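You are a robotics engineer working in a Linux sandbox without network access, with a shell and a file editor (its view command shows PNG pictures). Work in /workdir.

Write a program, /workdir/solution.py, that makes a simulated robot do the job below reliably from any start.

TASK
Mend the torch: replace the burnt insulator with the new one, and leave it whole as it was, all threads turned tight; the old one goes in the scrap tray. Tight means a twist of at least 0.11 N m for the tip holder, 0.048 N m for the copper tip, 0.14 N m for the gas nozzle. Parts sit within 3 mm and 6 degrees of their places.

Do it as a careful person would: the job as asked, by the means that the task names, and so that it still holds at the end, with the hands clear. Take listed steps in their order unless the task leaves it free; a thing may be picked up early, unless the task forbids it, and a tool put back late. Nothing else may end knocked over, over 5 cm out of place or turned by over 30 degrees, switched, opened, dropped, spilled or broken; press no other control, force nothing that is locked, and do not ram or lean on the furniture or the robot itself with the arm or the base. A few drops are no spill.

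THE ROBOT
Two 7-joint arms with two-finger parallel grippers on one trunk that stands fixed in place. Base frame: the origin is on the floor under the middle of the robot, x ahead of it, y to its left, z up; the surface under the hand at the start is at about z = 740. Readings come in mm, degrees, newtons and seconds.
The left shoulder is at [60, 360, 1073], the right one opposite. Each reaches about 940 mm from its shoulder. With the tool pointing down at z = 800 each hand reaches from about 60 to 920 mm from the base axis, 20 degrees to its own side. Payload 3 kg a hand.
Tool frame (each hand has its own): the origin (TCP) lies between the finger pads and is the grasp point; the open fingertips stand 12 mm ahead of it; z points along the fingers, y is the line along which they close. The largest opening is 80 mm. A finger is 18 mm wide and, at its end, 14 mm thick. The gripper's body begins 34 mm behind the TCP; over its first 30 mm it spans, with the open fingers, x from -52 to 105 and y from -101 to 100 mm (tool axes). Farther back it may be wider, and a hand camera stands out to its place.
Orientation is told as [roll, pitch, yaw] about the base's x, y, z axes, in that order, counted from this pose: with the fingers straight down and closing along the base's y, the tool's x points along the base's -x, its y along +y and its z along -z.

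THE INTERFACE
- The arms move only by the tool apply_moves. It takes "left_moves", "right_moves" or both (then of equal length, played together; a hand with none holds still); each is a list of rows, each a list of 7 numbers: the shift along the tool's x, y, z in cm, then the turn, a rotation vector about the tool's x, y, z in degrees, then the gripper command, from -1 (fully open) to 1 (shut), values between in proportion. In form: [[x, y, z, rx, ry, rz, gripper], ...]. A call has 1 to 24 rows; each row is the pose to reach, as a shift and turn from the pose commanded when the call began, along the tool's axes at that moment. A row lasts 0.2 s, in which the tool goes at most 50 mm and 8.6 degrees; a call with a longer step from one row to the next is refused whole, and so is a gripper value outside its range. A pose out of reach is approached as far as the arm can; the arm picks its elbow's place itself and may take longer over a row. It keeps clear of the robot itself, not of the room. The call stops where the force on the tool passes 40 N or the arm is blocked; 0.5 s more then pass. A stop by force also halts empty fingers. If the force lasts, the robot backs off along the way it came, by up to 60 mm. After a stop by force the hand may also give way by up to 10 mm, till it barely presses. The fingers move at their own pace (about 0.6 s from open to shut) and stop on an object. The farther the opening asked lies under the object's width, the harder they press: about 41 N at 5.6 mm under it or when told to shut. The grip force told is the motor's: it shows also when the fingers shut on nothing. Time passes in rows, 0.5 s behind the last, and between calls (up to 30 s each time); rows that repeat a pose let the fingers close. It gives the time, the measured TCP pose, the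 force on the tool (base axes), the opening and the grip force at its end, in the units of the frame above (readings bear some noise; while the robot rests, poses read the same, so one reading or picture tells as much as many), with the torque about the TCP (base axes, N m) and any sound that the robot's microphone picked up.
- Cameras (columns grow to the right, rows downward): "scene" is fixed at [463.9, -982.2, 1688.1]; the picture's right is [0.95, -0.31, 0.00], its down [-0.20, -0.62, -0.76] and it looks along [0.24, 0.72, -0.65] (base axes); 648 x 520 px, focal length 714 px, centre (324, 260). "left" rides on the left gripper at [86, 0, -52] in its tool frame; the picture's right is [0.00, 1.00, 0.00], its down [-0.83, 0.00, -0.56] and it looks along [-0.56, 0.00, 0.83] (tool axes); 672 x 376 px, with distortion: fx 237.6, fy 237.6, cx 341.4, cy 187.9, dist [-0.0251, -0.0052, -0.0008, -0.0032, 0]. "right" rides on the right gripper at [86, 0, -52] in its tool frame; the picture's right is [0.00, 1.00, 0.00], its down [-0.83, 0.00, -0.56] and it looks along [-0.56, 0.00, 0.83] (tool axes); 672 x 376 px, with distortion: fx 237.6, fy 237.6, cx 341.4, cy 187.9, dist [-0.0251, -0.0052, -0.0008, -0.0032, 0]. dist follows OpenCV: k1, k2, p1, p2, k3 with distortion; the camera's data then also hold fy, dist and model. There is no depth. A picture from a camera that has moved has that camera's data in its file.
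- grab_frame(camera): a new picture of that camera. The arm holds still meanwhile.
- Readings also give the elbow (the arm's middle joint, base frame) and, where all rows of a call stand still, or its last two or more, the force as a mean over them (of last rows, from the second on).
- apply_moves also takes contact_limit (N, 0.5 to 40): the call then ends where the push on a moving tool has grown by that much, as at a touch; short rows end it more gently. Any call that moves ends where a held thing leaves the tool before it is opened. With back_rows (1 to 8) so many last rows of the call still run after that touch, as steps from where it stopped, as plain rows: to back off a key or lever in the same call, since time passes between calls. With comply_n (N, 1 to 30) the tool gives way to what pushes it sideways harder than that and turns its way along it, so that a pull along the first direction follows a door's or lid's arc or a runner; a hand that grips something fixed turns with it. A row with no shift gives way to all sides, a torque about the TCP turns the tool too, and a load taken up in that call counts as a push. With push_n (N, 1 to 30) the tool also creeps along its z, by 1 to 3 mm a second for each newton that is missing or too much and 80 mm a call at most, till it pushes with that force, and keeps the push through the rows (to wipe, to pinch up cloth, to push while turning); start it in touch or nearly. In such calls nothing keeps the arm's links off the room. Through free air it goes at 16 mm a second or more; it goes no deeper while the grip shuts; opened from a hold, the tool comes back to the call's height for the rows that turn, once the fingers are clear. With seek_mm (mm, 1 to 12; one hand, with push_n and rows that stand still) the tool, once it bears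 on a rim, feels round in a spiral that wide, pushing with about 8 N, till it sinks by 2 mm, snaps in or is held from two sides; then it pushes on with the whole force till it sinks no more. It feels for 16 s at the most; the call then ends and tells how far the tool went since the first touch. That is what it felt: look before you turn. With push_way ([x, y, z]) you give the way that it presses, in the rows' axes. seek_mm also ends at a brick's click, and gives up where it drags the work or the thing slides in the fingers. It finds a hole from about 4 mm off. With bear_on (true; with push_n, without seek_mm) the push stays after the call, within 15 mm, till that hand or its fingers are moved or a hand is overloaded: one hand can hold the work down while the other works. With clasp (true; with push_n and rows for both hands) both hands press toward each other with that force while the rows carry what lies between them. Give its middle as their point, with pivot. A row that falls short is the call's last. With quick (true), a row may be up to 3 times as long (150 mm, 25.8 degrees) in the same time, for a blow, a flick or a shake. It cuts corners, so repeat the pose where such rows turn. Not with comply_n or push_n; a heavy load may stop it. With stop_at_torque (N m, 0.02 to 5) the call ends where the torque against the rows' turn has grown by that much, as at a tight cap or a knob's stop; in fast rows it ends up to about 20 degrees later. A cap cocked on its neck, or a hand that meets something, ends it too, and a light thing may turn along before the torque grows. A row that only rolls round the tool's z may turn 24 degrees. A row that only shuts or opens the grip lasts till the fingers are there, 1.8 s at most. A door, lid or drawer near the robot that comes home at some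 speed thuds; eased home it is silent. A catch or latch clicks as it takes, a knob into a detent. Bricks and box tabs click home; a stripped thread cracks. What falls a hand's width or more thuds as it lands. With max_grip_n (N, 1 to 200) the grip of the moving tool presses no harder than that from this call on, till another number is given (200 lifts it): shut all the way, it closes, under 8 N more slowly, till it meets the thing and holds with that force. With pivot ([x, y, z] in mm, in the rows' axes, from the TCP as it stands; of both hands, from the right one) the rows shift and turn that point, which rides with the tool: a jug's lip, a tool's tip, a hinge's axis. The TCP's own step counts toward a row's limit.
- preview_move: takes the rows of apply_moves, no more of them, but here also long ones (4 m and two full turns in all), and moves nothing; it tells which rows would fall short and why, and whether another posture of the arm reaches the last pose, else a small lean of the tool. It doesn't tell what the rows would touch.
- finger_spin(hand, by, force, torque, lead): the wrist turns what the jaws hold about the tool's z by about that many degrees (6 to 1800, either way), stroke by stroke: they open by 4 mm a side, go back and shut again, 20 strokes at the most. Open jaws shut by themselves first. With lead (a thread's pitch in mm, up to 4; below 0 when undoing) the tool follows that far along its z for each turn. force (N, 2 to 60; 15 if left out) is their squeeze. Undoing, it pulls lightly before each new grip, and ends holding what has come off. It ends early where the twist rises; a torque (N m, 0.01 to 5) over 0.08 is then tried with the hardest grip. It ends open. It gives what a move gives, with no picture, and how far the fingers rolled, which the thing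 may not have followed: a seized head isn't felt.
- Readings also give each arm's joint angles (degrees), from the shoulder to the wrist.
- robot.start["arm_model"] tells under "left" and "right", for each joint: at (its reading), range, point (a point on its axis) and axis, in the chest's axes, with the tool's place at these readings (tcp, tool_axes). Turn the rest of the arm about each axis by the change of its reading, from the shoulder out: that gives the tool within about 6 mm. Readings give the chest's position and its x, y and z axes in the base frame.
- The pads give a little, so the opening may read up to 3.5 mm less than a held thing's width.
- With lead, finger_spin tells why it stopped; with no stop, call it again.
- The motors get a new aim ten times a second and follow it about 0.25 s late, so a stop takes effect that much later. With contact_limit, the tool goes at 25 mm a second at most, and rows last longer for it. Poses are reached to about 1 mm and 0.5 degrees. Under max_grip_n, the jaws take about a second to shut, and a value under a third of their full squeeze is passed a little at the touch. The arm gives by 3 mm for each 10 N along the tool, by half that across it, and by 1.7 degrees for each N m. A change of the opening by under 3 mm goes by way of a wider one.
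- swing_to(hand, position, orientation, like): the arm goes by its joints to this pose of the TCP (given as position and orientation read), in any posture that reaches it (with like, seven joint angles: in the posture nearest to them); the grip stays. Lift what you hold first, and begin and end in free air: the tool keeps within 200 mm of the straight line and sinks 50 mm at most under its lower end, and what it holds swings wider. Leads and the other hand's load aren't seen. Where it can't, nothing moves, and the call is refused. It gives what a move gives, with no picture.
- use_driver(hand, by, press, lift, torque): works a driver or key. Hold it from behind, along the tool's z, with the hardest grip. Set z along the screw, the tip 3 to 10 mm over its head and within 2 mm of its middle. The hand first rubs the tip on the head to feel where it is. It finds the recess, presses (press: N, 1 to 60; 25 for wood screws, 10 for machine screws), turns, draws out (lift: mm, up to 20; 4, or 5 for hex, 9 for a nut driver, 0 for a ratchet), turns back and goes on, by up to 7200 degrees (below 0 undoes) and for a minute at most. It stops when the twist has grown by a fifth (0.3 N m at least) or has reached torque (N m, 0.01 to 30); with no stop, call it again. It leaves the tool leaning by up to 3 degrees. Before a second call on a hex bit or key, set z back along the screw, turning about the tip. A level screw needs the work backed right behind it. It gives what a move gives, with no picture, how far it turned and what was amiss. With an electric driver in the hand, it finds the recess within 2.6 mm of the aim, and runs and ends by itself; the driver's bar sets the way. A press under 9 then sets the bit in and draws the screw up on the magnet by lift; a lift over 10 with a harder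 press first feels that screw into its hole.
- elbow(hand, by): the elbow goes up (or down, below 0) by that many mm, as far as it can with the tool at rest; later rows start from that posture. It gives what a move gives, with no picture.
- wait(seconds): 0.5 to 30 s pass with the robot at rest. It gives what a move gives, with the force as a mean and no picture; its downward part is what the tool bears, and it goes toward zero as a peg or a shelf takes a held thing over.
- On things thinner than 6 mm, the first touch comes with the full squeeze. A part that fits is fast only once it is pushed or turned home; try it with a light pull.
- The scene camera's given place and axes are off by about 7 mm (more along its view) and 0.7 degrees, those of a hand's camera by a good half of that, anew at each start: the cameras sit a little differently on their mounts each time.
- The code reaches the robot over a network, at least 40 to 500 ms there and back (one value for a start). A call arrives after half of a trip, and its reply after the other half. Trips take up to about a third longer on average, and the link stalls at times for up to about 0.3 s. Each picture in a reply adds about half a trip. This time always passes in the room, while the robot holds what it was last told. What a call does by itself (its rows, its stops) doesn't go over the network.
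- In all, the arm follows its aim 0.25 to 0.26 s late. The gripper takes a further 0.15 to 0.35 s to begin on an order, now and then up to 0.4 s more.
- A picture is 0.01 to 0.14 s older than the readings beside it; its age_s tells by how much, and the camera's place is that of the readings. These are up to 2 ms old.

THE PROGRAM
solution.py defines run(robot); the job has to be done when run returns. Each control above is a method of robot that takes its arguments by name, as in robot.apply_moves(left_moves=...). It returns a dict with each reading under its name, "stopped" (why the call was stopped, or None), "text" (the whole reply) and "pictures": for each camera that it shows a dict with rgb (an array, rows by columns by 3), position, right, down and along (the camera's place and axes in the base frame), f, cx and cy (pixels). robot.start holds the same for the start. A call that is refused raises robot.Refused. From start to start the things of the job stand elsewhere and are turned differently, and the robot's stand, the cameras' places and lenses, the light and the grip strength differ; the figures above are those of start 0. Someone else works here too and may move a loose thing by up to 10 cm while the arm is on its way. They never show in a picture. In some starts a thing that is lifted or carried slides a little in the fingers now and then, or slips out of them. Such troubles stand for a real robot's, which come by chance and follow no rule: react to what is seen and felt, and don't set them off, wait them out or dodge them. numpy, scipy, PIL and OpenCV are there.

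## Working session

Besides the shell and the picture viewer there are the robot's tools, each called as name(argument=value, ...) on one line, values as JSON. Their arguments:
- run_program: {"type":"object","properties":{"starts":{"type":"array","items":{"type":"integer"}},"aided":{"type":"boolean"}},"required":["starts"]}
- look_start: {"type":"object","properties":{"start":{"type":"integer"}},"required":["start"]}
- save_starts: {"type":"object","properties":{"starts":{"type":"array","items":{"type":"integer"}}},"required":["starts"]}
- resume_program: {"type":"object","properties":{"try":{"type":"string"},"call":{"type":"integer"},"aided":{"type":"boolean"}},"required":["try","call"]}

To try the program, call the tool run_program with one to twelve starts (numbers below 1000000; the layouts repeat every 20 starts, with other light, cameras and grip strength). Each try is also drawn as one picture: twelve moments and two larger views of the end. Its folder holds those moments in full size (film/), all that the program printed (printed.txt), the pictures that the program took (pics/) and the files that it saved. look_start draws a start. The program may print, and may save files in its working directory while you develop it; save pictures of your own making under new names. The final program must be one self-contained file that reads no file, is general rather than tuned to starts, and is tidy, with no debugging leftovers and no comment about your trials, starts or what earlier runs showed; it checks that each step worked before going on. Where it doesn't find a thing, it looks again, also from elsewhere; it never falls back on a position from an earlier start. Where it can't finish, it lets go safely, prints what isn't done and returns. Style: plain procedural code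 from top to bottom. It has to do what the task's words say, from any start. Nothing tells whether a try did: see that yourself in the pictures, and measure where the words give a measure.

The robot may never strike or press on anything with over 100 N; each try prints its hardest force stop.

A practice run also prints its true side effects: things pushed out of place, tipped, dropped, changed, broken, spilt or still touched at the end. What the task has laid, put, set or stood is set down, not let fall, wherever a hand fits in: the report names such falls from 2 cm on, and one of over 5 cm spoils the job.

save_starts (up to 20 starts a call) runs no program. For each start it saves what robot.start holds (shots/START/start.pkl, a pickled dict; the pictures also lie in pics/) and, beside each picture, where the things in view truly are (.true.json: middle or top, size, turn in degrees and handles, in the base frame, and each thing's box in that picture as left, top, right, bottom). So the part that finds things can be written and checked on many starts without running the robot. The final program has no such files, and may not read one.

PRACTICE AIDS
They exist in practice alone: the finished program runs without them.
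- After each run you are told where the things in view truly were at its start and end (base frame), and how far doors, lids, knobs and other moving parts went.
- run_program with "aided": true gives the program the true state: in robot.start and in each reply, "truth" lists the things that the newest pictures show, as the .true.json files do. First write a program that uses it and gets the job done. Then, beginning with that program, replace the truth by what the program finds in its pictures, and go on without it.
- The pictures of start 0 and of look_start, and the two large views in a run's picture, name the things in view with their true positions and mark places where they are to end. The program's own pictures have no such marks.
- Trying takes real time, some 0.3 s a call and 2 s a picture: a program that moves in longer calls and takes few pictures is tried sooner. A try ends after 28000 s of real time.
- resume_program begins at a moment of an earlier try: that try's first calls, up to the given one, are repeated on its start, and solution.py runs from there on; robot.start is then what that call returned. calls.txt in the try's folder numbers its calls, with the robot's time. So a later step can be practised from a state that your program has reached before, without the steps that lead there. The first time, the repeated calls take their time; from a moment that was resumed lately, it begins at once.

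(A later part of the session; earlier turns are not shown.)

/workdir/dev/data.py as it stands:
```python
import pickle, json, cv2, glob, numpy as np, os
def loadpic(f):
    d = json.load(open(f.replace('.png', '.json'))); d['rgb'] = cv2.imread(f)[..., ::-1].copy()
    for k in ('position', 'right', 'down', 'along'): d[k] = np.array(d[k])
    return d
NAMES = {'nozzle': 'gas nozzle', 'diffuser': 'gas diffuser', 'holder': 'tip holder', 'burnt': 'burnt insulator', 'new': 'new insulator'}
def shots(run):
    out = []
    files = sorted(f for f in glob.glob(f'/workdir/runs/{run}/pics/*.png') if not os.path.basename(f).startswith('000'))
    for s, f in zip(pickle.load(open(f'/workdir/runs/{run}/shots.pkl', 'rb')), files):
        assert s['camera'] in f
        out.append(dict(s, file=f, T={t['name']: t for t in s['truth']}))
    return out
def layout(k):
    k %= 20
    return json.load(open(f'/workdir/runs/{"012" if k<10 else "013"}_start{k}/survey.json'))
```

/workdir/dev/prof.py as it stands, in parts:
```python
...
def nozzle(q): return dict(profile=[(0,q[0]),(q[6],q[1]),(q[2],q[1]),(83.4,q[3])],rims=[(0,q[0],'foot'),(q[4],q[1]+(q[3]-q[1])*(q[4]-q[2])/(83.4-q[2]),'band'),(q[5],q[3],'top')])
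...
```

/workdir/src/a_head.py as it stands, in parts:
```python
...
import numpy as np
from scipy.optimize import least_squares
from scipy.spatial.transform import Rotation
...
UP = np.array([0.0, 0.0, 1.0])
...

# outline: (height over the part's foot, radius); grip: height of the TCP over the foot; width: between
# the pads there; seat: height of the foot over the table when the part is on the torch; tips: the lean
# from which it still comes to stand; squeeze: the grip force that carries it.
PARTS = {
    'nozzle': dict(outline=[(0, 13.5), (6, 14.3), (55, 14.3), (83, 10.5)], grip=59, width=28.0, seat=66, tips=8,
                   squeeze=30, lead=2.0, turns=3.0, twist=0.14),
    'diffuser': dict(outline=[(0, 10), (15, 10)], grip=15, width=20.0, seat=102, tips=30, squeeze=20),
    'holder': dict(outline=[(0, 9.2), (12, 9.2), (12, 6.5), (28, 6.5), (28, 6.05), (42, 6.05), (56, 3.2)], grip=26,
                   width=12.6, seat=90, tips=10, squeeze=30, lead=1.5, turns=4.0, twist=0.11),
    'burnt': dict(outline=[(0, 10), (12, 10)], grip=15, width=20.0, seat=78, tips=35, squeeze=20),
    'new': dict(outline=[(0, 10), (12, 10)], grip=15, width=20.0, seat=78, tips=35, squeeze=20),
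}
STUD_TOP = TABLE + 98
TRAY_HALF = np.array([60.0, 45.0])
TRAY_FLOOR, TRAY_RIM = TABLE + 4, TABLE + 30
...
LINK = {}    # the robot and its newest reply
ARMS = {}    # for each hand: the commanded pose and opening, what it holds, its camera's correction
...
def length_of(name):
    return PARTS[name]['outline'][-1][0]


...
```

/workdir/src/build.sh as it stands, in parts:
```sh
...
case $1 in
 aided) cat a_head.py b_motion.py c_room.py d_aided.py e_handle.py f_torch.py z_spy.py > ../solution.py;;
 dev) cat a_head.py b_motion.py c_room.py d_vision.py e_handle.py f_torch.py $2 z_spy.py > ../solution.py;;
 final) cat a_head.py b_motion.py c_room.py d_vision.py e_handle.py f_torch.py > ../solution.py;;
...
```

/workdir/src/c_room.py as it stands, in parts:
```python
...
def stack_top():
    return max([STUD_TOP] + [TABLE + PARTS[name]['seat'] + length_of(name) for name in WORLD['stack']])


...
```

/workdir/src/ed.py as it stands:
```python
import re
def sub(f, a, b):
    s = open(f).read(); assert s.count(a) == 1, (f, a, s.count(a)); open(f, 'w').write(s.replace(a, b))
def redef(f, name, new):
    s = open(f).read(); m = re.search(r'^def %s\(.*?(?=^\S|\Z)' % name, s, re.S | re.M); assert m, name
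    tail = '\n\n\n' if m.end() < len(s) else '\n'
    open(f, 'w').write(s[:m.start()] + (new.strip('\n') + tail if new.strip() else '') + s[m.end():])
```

```bash
cd /workdir/src; python - <<'E'
from ed import *
s=open('a_head.py').read()
a=s.index('# outline:'); b=s.index('STUD_TOP')
s=s[:a]+'''# outline: (height over the part's foot, radius); grip: height of the TCP over the foot; width: between
# the pads there; seat: height of the foot over the table when the part is on the torch; rights: the
# lean from which it still comes to stand; lead and turns: of its thread.
RING = dict(outline=[(0, 10), (12, 10)], grip=15, width=20.0, seat=78, rights=35)
PARTS = {
    'nozzle': dict(outline=[(0, 13.5), (6, 14.3), (55, 14.3), (83, 10.5)], grip=59, width=28.0, seat=66, rights=8,
                   lead=2.0, turns=3.0, tints=['copper']),
    'diffuser': dict(outline=[(0, 10), (15, 10)], grip=15, width=20.0, seat=102, rights=30, tints=['pink']),
    'holder': dict(outline=[(0, 9.2), (12, 9.2), (12, 6.5), (28, 6.5), (28, 6.05), (42, 6.05), (56, 3.2)], grip=26,
                   width=12.6, seat=90, rights=10, lead=1.5, turns=4.0, tints=['copper', 'brass']),
    'burnt': dict(RING, tints=['black']),
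    'new': dict(RING, tints=['white']),
}
'''+s[b:]
open('a_head.py','w').write(s)
E
cat > d_vision.py <<'E'


# ---------------------------------------------------------------- pictures

# log(red / green) and log(blue / green), counted from the table's own, and their spread
TINTS = {'table': (0.0, 0.0, 0.08), 'plain': (0.28, -0.07, 0.08), 'pink': (0.5, -0.08, 0.08),
         'copper': (0.65, -0.45, 0.14), 'brass': (0.42, -0.75, 0.15), 'red': (1.1, -0.18, 0.2),
         'blue': (-0.28, 0.29, 0.1)}


def make_view(picture, camera):
    """A picture with its camera and, for each tint, how well each pixel fits it."""
    rgb = cv2.GaussianBlur(picture['rgb'].astype(np.float32), (0, 0), 0.7)
    red, blue = np.log((rgb[..., 0] + 4) / (rgb[..., 1] + 4)), np.log((rgb[..., 2] + 4) / (rgb[..., 1] + 4))
    light = rgb.mean(2)
    teal = (red < -0.12) & (red > -0.48) & (np.abs(blue - 0.04) < 0.16)
    table = [np.median(plane[teal]) for plane in (red, blue, light)] if teal.sum() > 500 else (-0.28, 0.04, 90.0)
    odds = {name: np.exp(-((red - table[0] - r) ** 2 + (blue - table[1] - b) ** 2) / (2 * spread ** 2))
            for name, (r, b, spread) in TINTS.items()}
    total = sum(odds.values()) + 1e-9
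    tints = {name: (value / total).astype(np.float32) for name, value in odds.items()}
    tints['white'] = tints['plain'] * np.clip((light / table[2] - 0.25) / 0.15, 0, 1)
    tints['black'] = (tints['plain'] + tints['pink']) * np.clip((0.75 - light / table[2]) / 0.2, 0, 1)
    return dict(camera=camera, rgb=rgb, tints=tints, at=np.array(picture['position'], float),
                axes=np.array([picture['right'], picture['down'], picture['along']], float),
                focal=np.array([picture['f'], picture.get('fy', picture['f'])]),
                centre=np.array([picture['cx'], picture['cy']]), dist=picture.get('dist', np.zeros(5)))


def corrected(view, fix=None):
    """The view with its camera shifted and turned, in its own axes, to where it really sits."""
    fix = ARMS[view['camera']]['fix'] if fix is None else fix
    return dict(view, at=view['at'] + fix[:3] @ view['axes'],
                axes=Rotation.from_rotvec(fix[3:], degrees=True).as_matrix() @ view['axes'])


def take_picture(hand):
    return make_view(LINK['robot'].grab_frame(camera=hand)['pictures'][hand], hand)


def project(view, points):
    """The pixels of points; those behind or far beside the camera land outside the picture."""
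    local = (points - view['at']) @ view['axes'].T
    depth = np.maximum(local[..., 2], 0.45 * np.hypot(local[..., 0], local[..., 1]) + 1e-6)
    x, y = local[..., 0] / depth, local[..., 1] / depth
    k1, k2, p1, p2, k3 = view['dist']
    square = x * x + y * y
    scale = 1 + square * (k1 + square * (k2 + square * k3))
    bent = np.stack([x * scale + 2 * p1 * x * y + p2 * (square + 2 * x * x),
                     y * scale + p1 * (square + 2 * y * y) + 2 * p2 * x * y], -1)
    return bent * view['focal'] + view['centre']


def sample(image, pixels):
    """The image between its pixels, and 0 outside it."""
    return map_coordinates(image, [pixels[..., 1], pixels[..., 0]], order=1)


def tint_at(view, tints, points):
    return sample(sum(view['tints'][name] for name in tints), project(view, points))


def grid(middle, reach, step):
    ticks = np.arange(-reach, reach + step / 2, step)
    x, y = np.meshgrid(ticks, ticks)
    return middle + np.stack([x.ravel(), y.ravel(), np.zeros(x.size)], 1)


def outline(name, eye, feet, axis, step=6.0):
    """Points on a part's outline as the eye sees it, and their outward normals; a set for each of the feet."""
    profile = PARTS[name]['outline']
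    toward = eye - np.reshape(feet, (-1, 3))
    high = (toward @ axis)[:, None]
    front = toward - high * axis
    far = np.linalg.norm(front, axis=1, keepdims=True) + 1e-6
    front = (front / far)[:, None]

    def circle(angles):
        return np.cos(angles)[..., None] * front + np.sin(angles)[..., None] * np.cross(axis, front)

    points, normals = [], []
    for (low, wide), (top, narrow) in zip(profile, profile[1:]):
        count = int(round((top - low) / step))
        if count:
            slope = (narrow - wide) / (top - low)
            heights = low + (top - low) * (np.arange(count) + 0.5) / count
            radii = wide + slope * (heights - low)
            angles = np.arccos(np.clip((radii + slope * (high - heights)) / far, -1, 1))
            for radial in (circle(angles), circle(-angles)):
                points.append(heights[:, None] * axis + radii[:, None] * radial)
                normals.append(radial - slope * axis)
    for (height, radius), outward in ((profile[0], -1), (profile[-1], 1)):
        arc = np.radians(np.linspace(-66, 66, max(3, int(4 * radius / step))))
        radial = circle(arc + np.pi * (outward * (high - height) > 0))
        rim = height * axis + radius * radial
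        across = np.cross(np.cross(axis, radial), toward[:, None] - rim)
        points.append(rim)
        normals.append(across * np.sign((across * (radial + outward * axis)).sum(-1, keepdims=True)))
    normals = np.concatenate(normals, 1)
    return (eye - toward)[:, None] + np.concatenate(points, 1), normals / np.linalg.norm(normals, axis=2, keepdims=True)


def match(view, name, feet, axis, band=2.0):
    """For each of the feet, from -1 to 1: does the part's tint fill its outline and end there?"""
    points, normals = outline(name, view['at'], feet, axis)
    tints = PARTS[name]['tints']
    inner, outer = (tint_at(view, tints, points + side * band * normals) for side in (-1, 1))
    return (inner - outer).mean(1)


def find_edges(view, name, foot, axis, reach):
    """The picture's edges within so many pixels of a part's outline: (pixels, normals, weights)."""
    points, normals = (rows[0] for rows in outline(name, view['at'], foot, axis, 2.0))
    pixels = project(view, points)
    normals = project(view, points + 0.1 * normals) - pixels
    normals /= np.linalg.norm(normals, axis=1, keepdims=True)
    offsets = np.arange(-reach - 0.75, reach + 0.76, 0.25)
    probes = pixels[:, None] + offsets[:, None] * normals[:, None]
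    colours = np.stack([sample(view['rgb'][..., k], probes) for k in range(3)], -1)
    change = np.linalg.norm(colours[:, 6:] - colours[:, :-6], axis=2)
    offsets = offsets[3:-3]
    peak = np.zeros(change.shape, bool)
    peak[:, 1:-1] = (change[:, 1:-1] >= change[:, 2:]) & (change[:, 1:-1] >= change[:, :-2])
    merit = peak * np.sqrt(change) * np.exp(-0.5 * (offsets / reach) ** 2)
    best, rows = merit.argmax(1), np.arange(len(pixels))
    inside = ((pixels > reach + 2) & (pixels < np.array(view['rgb'].shape[1::-1]) - reach - 3)).all(1)
    weights = inside * peak[rows, best] * np.clip((change[rows, best] - 3) / 8, 0, 1)
    return pixels + offsets[best, None] * normals, normals, weights


def fit_edges(name, scenes, guess, stiffness, reaches=(4, 2.5, 2)):
    """Fit numbers so that a part's outline lies on the edges; scenes(numbers) lists (view, foot, axis)."""
    numbers = np.array(guess, float)
    for reach in reaches:
        edges = [find_edges(view, name, foot, axis, reach) for view, foot, axis in scenes(numbers)]

        def misses(trial):
            parts = [((project(view, outline(name, view['at'], foot, axis, 2.0)[0][0]) - pixels) * normals).sum(1)
                     * weights for (view, foot, axis), (pixels, normals, weights) in zip(scenes(trial), edges)]
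            return np.concatenate(parts + [(trial - guess) * stiffness])

        result = least_squares(misses, numbers, loss='cauchy', f_scale=reach / 4)
        numbers = result.x
    weights = np.concatenate([edge[2] for edge in edges])
    return numbers, np.mean((weights > 0.2) & (np.abs(result.fun[:len(weights)]) < 0.9 * weights))


def fit_camera(views, axis, trust):
    """Find a hand camera's correction and the torch's axis from views of the nozzle.

    The axis is known to about trust mm. Gives (correction, axis, share of the outline on edges).
    """
    foot = axis + PARTS['nozzle']['seat'] * UP
    middle = length_of('nozzle') / 2 * UP
    seen = []
    for view in views:
        right, down = view['axes'][:2]
        ticks = np.arange(-20, 21, 1.0)
        feet = (foot + ticks[:, None, None] * right + ticks[:, None] * down).reshape(-1, 3)
        seen.append(project(view, feet[np.argmax(match(view, 'nozzle', feet, UP))] + middle))

    def scenes(numbers):
        return [(corrected(view, numbers[:6]), foot + (*numbers[6:], 0), UP) for view in views]

    stiffness = np.array([0.2] * 3 + [2.0] * 3 + [1 / trust] * 2)
    rough = least_squares(lambda numbers: np.concatenate(
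        [project(view, place + middle) - pixel for (view, place, _), pixel in zip(scenes(numbers), seen)]
        + [numbers * stiffness * 2]), np.zeros(8), loss='soft_l1', f_scale=2.0).x
    numbers, share = fit_edges('nozzle', scenes, np.zeros(8), stiffness, (6, 4, 2.5, 2), rough)
    return numbers[:6], axis + (*numbers[6:], 0), share
E
python - <<'E'
from ed import *
sub('d_vision.py','def fit_edges(name, scenes, guess, stiffness, reaches=(4, 2.5, 2)):','def fit_edges(name, scenes, guess, stiffness, reaches=(4, 2.5, 2), start=None):')
sub('d_vision.py','numbers = np.array(guess, float)','numbers = np.array(guess if start is None else start, float)')
sub('a_head.py','from scipy.optimize','from scipy.ndimage import map_coordinates\nfrom scipy.optimize')
E
cat >> ../dev/data.py <<'E'
import types
def sol():
    m = types.ModuleType('sol')
    src = ''.join(open('/workdir/src/' + f).read() for f in ('a_head.py', 'b_motion.py', 'c_room.py', 'd_vision.py', 'e_handle.py', 'f_torch.py'))
    open('/tmp/sol.py', 'w').write(src); exec(compile(src, '/tmp/sol.py', 'exec'), m.__dict__)
    for h in m.HANDS: m.ARMS[h] = dict(fix=np.zeros(6), load=None)
    return m
def tile(s, view, name, foot, axis, size=260):
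    uv = s.project(view, s.outline(name, view['at'], foot, axis, 2.0)[0][0]); c = (uv.max(0) + uv.min(0)) / 2; k = size / max(np.ptp(uv, axis=0)) / 1.4
    M = np.array([[k, 0, size / 2 - c[0] * k], [0, k, size / 2 - c[1] * k]]); im = cv2.warpAffine(view['rgb'], M, (size, size), flags=cv2.INTER_CUBIC)
    im = np.clip(im * 1.4, 0, 255).astype(np.uint8)
    for p in uv @ M[:, :2].T + M[:, 2]: cv2.circle(im, (int(round(p[0])), int(round(p[1]))), 1, (0, 255, 0), -1)
    return im
def sheet(ims, cols, out='/tmp/c.png'):
    ims = list(ims)
    while len(ims) % cols: ims.append(ims[0] * 0)
    cv2.imwrite(out, np.vstack([np.hstack(ims[i:i + cols]) for i in range(0, len(ims), cols)])[..., ::-1])
np.set_printoptions(precision=2, suppress=True, linewidth=200)
E
cat > ../dev/t_cal.py <<'E'
import sys, time; sys.path.insert(0,'/workdir/dev')
from data import *
s = sol(); ims = []; FIX = {}
rng = np.random.default_rng(0)
for r in ('015_start0','021_start1','021_start2','021_start6','021_start8','021_start9','021_start18'):
    S = [x for x in shots(r) if 'survey' in x['where']][-4:]
    V = [s.make_view(loadpic(x['file']), x['camera']) for x in S]
    a = S[-1]['axis']
    for k in range(3):
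        t = time.time()
        fix, ax, share = s.fit_camera(V, a + (*rng.uniform(-8, 8, 2), 0), 10) if k < 2 else s.fit_camera(V, a, 0.1)
        print(r, fix, ax - a, '%.2f %.1fs' % (share, time.time() - t))
    FIX[r] = fix
    ims += [tile(s, s.corrected(v, fix), 'nozzle', ax + 66 * s.UP, s.UP) for v in V]
sheet(ims[:24], 6); pickle.dump(FIX, open('/tmp/fix.pkl', 'wb'))
E
python ../dev/t_cal.py
```

```text
015_start0 [ 0.87 -3.55 -4.16  1.1  -0.48  0.32] [-0.46 -0.74  0.  ] 0.91 0.8s
015_start0 [ 0.83 -3.63 -4.16  1.12 -0.49  0.32] [-0.46 -0.75  0.  ] 0.91 0.7s
015_start0 [ 0.89 -3.49 -4.15  1.08 -0.47  0.31] [-0.46 -0.74  0.  ] 0.91 0.8s
021_start1 [ 3.63 -2.97 -2.17  0.84  1.63 -2.51] [-0.35 -1.81  0.  ] 0.94 0.8s
021_start1 [ 3.7  -3.01 -2.18  0.85  1.65 -2.54] [-0.35 -1.82  0.  ] 0.94 0.9s
021_start1 [ 3.59 -3.05 -2.18  0.86  1.62 -2.53] [-0.32 -1.82  0.  ] 0.93 1.0s
021_start2 [ 2.13  1.43  6.26  1.11 -0.03  0.14] [-0.4   0.32  0.  ] 0.92 0.8s
021_start2 [ 2.11  1.37  6.23  1.13 -0.04  0.14] [-0.4   0.32  0.  ] 0.92 1.0s
021_start2 [ 2.16  1.43  6.25  1.11 -0.02  0.15] [-0.39  0.31  0.  ] 0.92 0.7s
021_start6 [0.85 0.24 1.29 0.93 0.03 0.03] [-0.43 -0.87  0.  ] 0.95 0.8s
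021_start6 [0.87 0.26 1.3  0.92 0.04 0.02] [-0.43 -0.87  0.  ] 0.95 0.7s
021_start6 [0.86 0.26 1.3  0.92 0.03 0.03] [-0.43 -0.87  0.  ] 0.95 0.8s
021_start8 [ 1.51 -3.99 -6.37  1.11 -0.24  0.53] [0.49 0.67 0.  ] 0.91 0.8s
021_start8 [ 1.54 -3.95 -6.36  1.1  -0.23  0.53] [0.49 0.67 0.  ] 0.91 0.7s
021_start8 [ 1.48 -4.   -6.36  1.11 -0.24  0.54] [0.49 0.66 0.  ] 0.91 0.7s
021_start9 [ 3.94 -1.08  1.18  1.15 -0.36  0.33] [ 0.15 -0.88  0.  ] 0.93 0.7s
021_start9 [ 3.94 -1.05  1.18  1.14 -0.36  0.33] [ 0.15 -0.88  0.  ] 0.93 0.7s
021_start9 [ 3.93 -1.09  1.18  1.16 -0.37  0.34] [ 0.14 -0.88  0.  ] 0.92 0.8s
021_start18 [ 3.08 -1.61  5.48  0.84 -0.29 -0.2 ] [ 0.24 -0.01  0.  ] 0.93 0.8s
021_start18 [ 3.09 -1.65  5.48  0.85 -0.29 -0.21] [ 0.24 -0.01  0.  ] 0.93 0.8s
021_start18 [ 3.07 -1.63  5.49  0.85 -0.29 -0.2 ] [ 0.23 -0.01  0.  ] 0.93 0.8s
```

View /tmp/c.png

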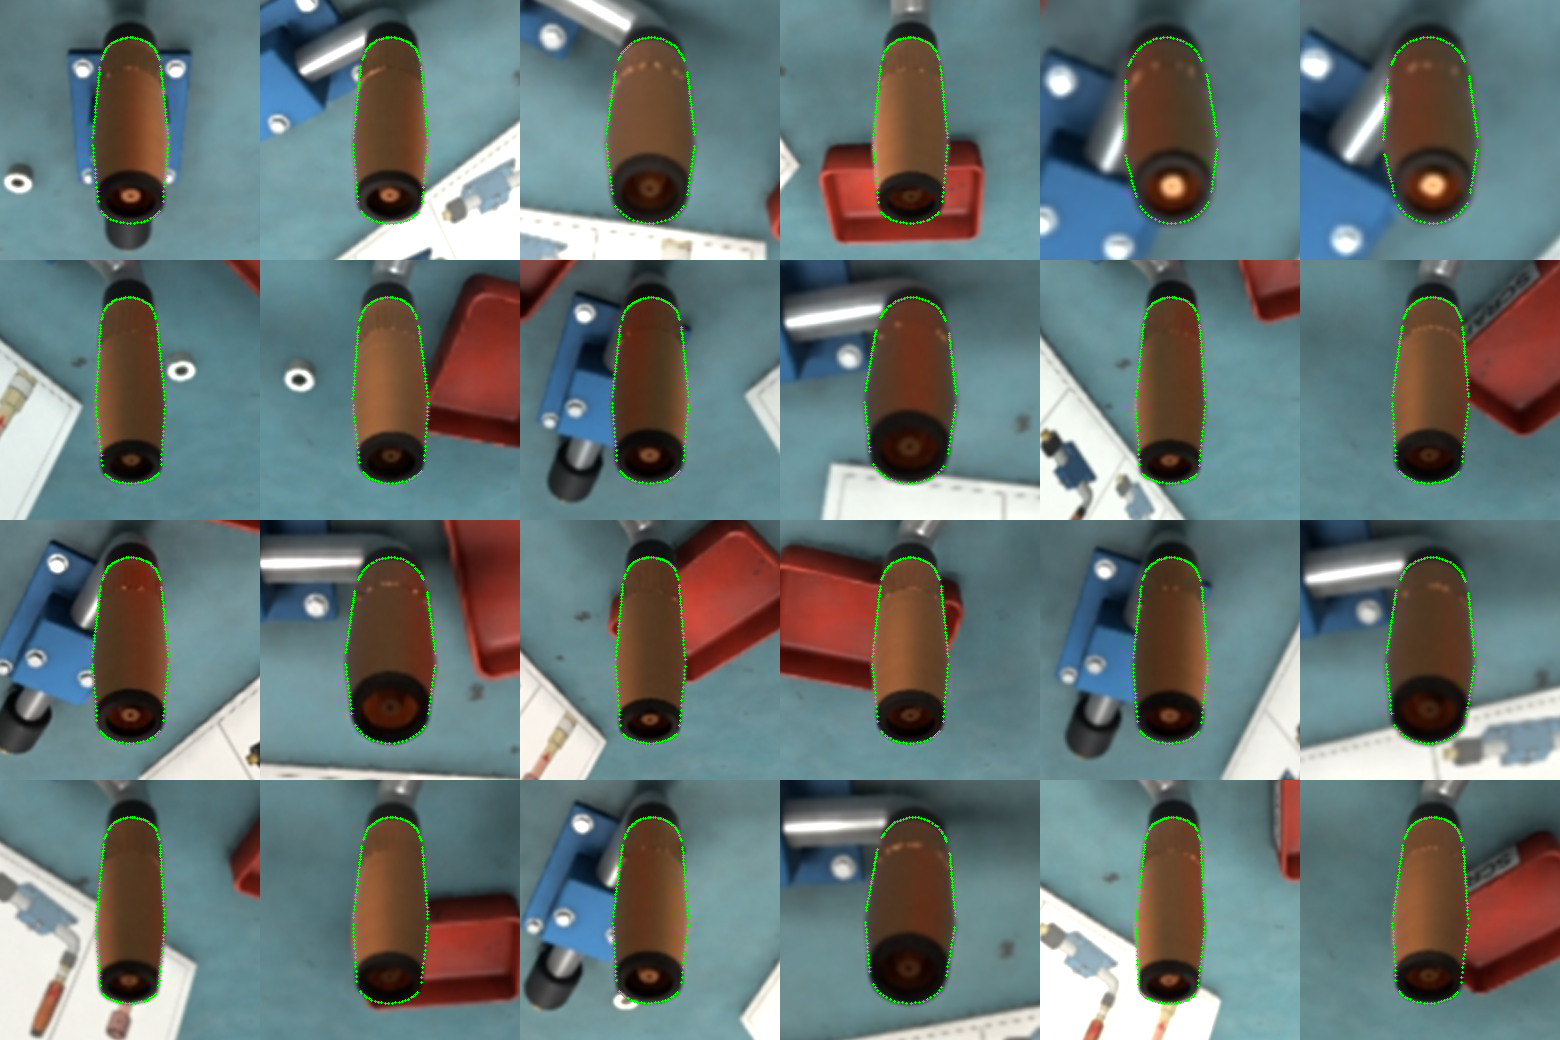

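```bash
cd /workdir; ls -la . src dev; cat src/build.sh; cat src/a_head.py; cat src/b_motion.py
```

```text
.:
total 72
drwxr-xr-x  9 agent agent  4096 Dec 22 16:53 .
drwxr-xr-x 22 root  root   4096 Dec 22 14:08 ..
drwxr-xr-x  2 agent agent  4096 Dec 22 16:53 __pycache__
drwxr-xr-x  2 agent agent  4096 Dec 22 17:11 dev
drwxr-xr-x  2 agent agent  4096 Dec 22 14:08 pics
drwxr-xr-x 64 agent agent  4096 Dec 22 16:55 runs
drwxr-xr-x 22 agent agent  4096 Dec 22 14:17 shots
-rw-r--r--  1 agent agent 33535 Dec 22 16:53 solution.py
drwxr-xr-x  2 agent agent  4096 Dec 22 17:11 src
drwxr-xr-x  3 agent agent  4096 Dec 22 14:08 start0

dev:
total 96
drwxr-xr-x 2 agent agent 4096 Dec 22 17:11 .
drwxr-xr-x 9 agent agent 4096 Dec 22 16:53 ..
-rw-r--r-- 1 agent agent 2803 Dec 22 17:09 col.py
-rw-r--r-- 1 agent agent 2050 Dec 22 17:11 data.py
-rw-r--r-- 1 agent agent  465 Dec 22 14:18 e1.py
-rw-r--r-- 1 agent agent 1016 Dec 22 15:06 e10.py
-rw-r--r-- 1 agent agent  937 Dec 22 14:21 e2.py
-rw-r--r-- 1 agent agent  536 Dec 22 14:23 e3.py
-rw-r--r-- 1 agent agent  950 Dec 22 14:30 e4.py
-rw-r--r-- 1 agent agent 1012 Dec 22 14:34 e5.py
-rw-r--r-- 1 agent agent  910 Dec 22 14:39 e6.py
-rw-r--r-- 1 agent agent 1109 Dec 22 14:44 e7.py
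-rw-r--r-- 1 agent agent  647 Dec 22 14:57 e8.py
-rw-r--r-- 1 agent agent  850 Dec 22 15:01 e9.py
-rw-r--r-- 1 agent agent 2194 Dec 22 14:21 lib0.py
-rw-r--r-- 1 agent agent 3968 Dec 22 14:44 lib1.py
-rw-r--r-- 1 agent agent  616 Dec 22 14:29 mont.py
-rw-r--r-- 1 agent agent 1027 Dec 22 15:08 ortho.py
-rw-r--r-- 1 agent agent 1151 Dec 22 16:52 plan_test.py
-rw-r--r-- 1 agent agent 2653 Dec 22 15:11 prof.py
-rw-r--r-- 1 agent agent  786 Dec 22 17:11 t_cal.py
-rw-r--r-- 1 agent agent 3334 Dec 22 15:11 vis0.py
-rw-r--r-- 1 agent agent  544 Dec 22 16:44 x1.py
-rw-r--r-- 1 agent agent  959 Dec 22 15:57 x_common.py

src:
total 72
drwxr-xr-x 2 agent agent 4096 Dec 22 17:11 .
drwxr-xr-x 9 agent agent 4096 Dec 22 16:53 ..
-rw-r--r-- 1 agent agent 2580 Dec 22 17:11 a_head.py
-rw-r--r-- 1 agent agent 3772 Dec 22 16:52 b_motion.py
-rw-r--r-- 1 agent agent  380 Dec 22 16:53 build.sh
-rw-r--r-- 1 agent agent 7782 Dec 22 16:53 c_room.py
-rw-r--r-- 1 agent agent 2373 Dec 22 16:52 d_aided.py
-rw-r--r-- 1 agent agent 8918 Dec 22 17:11 d_vision.py
-rw-r--r-- 1 agent agent 5553 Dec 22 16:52 e_handle.py
-rw-r--r-- 1 agent agent  413 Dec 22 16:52 ed.py
-rw-r--r-- 1 agent agent 9033 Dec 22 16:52 f_torch.py
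-rw-r--r-- 1 agent agent 2452 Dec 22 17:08 z_spy.py
cd /workdir/src
case $1 in
 aided) cat a_head.py b_motion.py c_room.py d_aided.py e_handle.py f_torch.py z_spy.py > ../solution.py;;
 dev) cat a_head.py b_motion.py c_room.py d_vision.py e_handle.py f_torch.py $2 z_spy.py > ../solution.py;;
 final) cat a_head.py b_motion.py c_room.py d_vision.py e_handle.py f_torch.py > ../solution.py;;
esac
python -m py_compile ../solution.py
"""Mend the torch: strip it down to its insulator, change that, and build it up again.

Lengths are in mm and angles in degrees, in the robot's base frame. A pose of a hand is its place,
its yaw about the vertical and its pitch about the line along which the fingers close.
"""
import cv2
import numpy as np
from scipy.ndimage import map_coordinates
from scipy.optimize import least_squares
from scipy.spatial.transform import Rotation

TABLE = 740.0
UP = np.array([0.0, 0.0, 1.0])
HANDS = ('left', 'right')
SIDE = {'left': 1, 'right': -1}

# outline: (height over the part's foot, radius); grip: height of the TCP over the foot; width: between
# the pads there; seat: height of the foot over the table when the part is on the torch; rights: the
# lean from which it still comes to stand; lead and turns: of its thread.
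RING = dict(outline=[(0, 10), (12, 10)], grip=15, width=20.0, seat=78, rights=35)
PARTS = {
    'nozzle': dict(outline=[(0, 13.5), (6, 14.3), (55, 14.3), (83, 10.5)], grip=59, width=28.0, seat=66, rights=8,
                   lead=2.0, turns=3.0, tints=['copper']),
    'diffuser': dict(outline=[(0, 10), (15, 10)], grip=15, width=20.0, seat=102, rights=30, tints=['pink']),
    'holder': dict(outline=[(0, 9.2), (12, 9.2), (12, 6.5), (28, 6.5), (28, 6.05), (42, 6.05), (56, 3.2)], grip=26,
                   width=12.6, seat=90, rights=10, lead=1.5, turns=4.0, tints=['copper', 'brass']),
    'burnt': dict(RING, tints=['black']),
    'new': dict(RING, tints=['white']),
}
STUD_TOP = TABLE + 98
TRAY_HALF = np.array([60.0, 45.0])
TRAY_FLOOR, TRAY_RIM = TABLE + 4, TABLE + 30
CARD_WIDTH, CARD_DEPTH, CARD_HEIGHT = 420.0, 193.0, 265.0

LINK = {}    # the robot and its newest reply
ARMS = {}    # for each hand: the commanded pose and opening, what it holds, its camera's correction
WORLD = {}   # what is known of the torch, the tray, the leaflet and the table
LOOSE = {}   # for each part on the table: its foot and its axis


class Trouble(Exception):
    """A step that could not be done."""


def unit(vector):
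    return np.asarray(vector, float) / np.linalg.norm(vector)


def heading(degrees):
    return np.array([np.cos(np.radians(degrees)), np.sin(np.radians(degrees)), 0.0])


def bearing(vector):
    return np.degrees(np.arctan2(vector[1], vector[0]))


def at_height(place, z):
    return np.array([place[0], place[1], z], float)


def apart(a, b):
    return np.hypot(a[0] - b[0], a[1] - b[1])


def length_of(name):
    return PARTS[name]['outline'][-1][0]


def radius_of(name):
    return max(radius for _, radius in PARTS[name]['outline'])


# ---------------------------------------------------------------- moving the arms

def tool_axes(yaw, pitch=0.0):
    return Rotation.from_euler('ZY', [yaw, pitch], degrees=True).as_matrix() @ np.diag([-1.0, 1.0, -1.0])


def reading(hand, what):
    return np.array(LINK['reply'][hand + '_' + what], float)


def measured_axes(hand):
    turn = Rotation.from_euler('xyz', reading(hand, 'orientation'), degrees=True)
    return turn.as_matrix() @ np.diag([-1.0, 1.0, -1.0])


def adopt_measured_pose(hand):
    arm = ARMS[hand]
    _, pitch, yaw = reading(hand, 'orientation')
    arm.update(place=reading(hand, 'position'), axes=measured_axes(hand), pitch=pitch,
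               yaw=arm['yaw'] + (yaw - arm['yaw'] + 180) % 360 - 180)


def play(hand, way, **options):
    """Run the poses (place, yaw, pitch, opening) as one call; tells why it stopped, or None."""
    arm = ARMS[hand]
    rows = [[*(arm['axes'].T @ (place - arm['place']) / 10).tolist(),
             *Rotation.from_matrix(arm['axes'].T @ tool_axes(yaw, pitch)).as_rotvec(degrees=True).tolist(),
             float(np.clip(1 - gap / 40, -1, 1))] for place, yaw, pitch, gap in way]
    reply = LINK['reply'] = LINK['robot'].apply_moves(**{hand + '_moves': rows}, **options)
    stop = reply['stopped'] or ('out of reach' if 'as far as the arm can' in reply['text'] else None)
    before = arm['place']
    place, yaw, pitch, gap = way[-1]
    arm.update(place=np.array(place, float), yaw=yaw, pitch=pitch, axes=tool_axes(yaw, pitch), gap=gap)
    if stop and "on the row's line" in stop and np.linalg.norm(place - before) > 0.1:
        line = unit(place - before)
        arm['place'] = before + line * (line @ (reading(hand, 'position') - before))
    elif stop or 'push_n' in options:
        adopt_measured_pose(hand)
    return stop


def straight(start, end, step, turn):
    """The rows from one pose (place, yaw, pitch, opening) to another."""
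    swing = np.hypot(end[1] - start[1], end[2] - start[2])
    count = max(1, int(np.ceil(max(np.linalg.norm(end[0] - start[0]) / step, swing / turn))))
    return [(*(a + (b - a) * k / count for a, b in zip(start[:3], end[:3])), end[3]) for k in range(1, count + 1)]


def commanded(hand):
    arm = ARMS[hand]
    return arm['place'], arm['yaw'], arm['pitch'], arm['gap']


def move(hand, place=None, yaw=None, pitch=None, gap=None, step=35.0, turn=8.0, **options):
    """Go straight to a pose; what is left out stays as it is."""
    now = commanded(hand)
    goal = tuple(old if new is None else new for old, new in zip(now, (place, yaw, pitch, gap)))
    way = straight(now, goal, step, turn)
    for first in range(0, len(way), 24):
        stop = play(hand, way[first:first + 24], **options)
        if stop:
            return stop
    return None


def set_gap(hand, gap, **options):
    return play(hand, [(*commanded(hand)[:3], gap)] * 2, **options)


def settle(hand, goal, within=0.8):
    """Bring the measured TCP onto the goal: the joints stop a little short of what they are told."""
    misses = []
    for _ in range(6):
        miss = goal - reading(hand, 'position')
        if np.linalg.norm(miss[:2]) < within and abs(miss[2]) < 1.5:
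            break
        misses.append(miss)
        if len(misses) == 3:
            ARMS[hand]['place'] = ARMS[hand]['place'] - np.mean(misses[1:], axis=0)
        _, yaw, pitch, gap = commanded(hand)
        nudge = np.clip(miss, -2.0, 2.0)
        if play(hand, [(goal + share * nudge, yaw, pitch, gap) for share in (0.7, 0.0)]):
            break


def lower_until_touch(hand, z, force=3.0, step=1.2):
    """Sink gently to the height z; tells whether something was met on the way."""
    return move(hand, at_height(ARMS[hand]['place'], z), step=step, contact_limit=force) is not None
```

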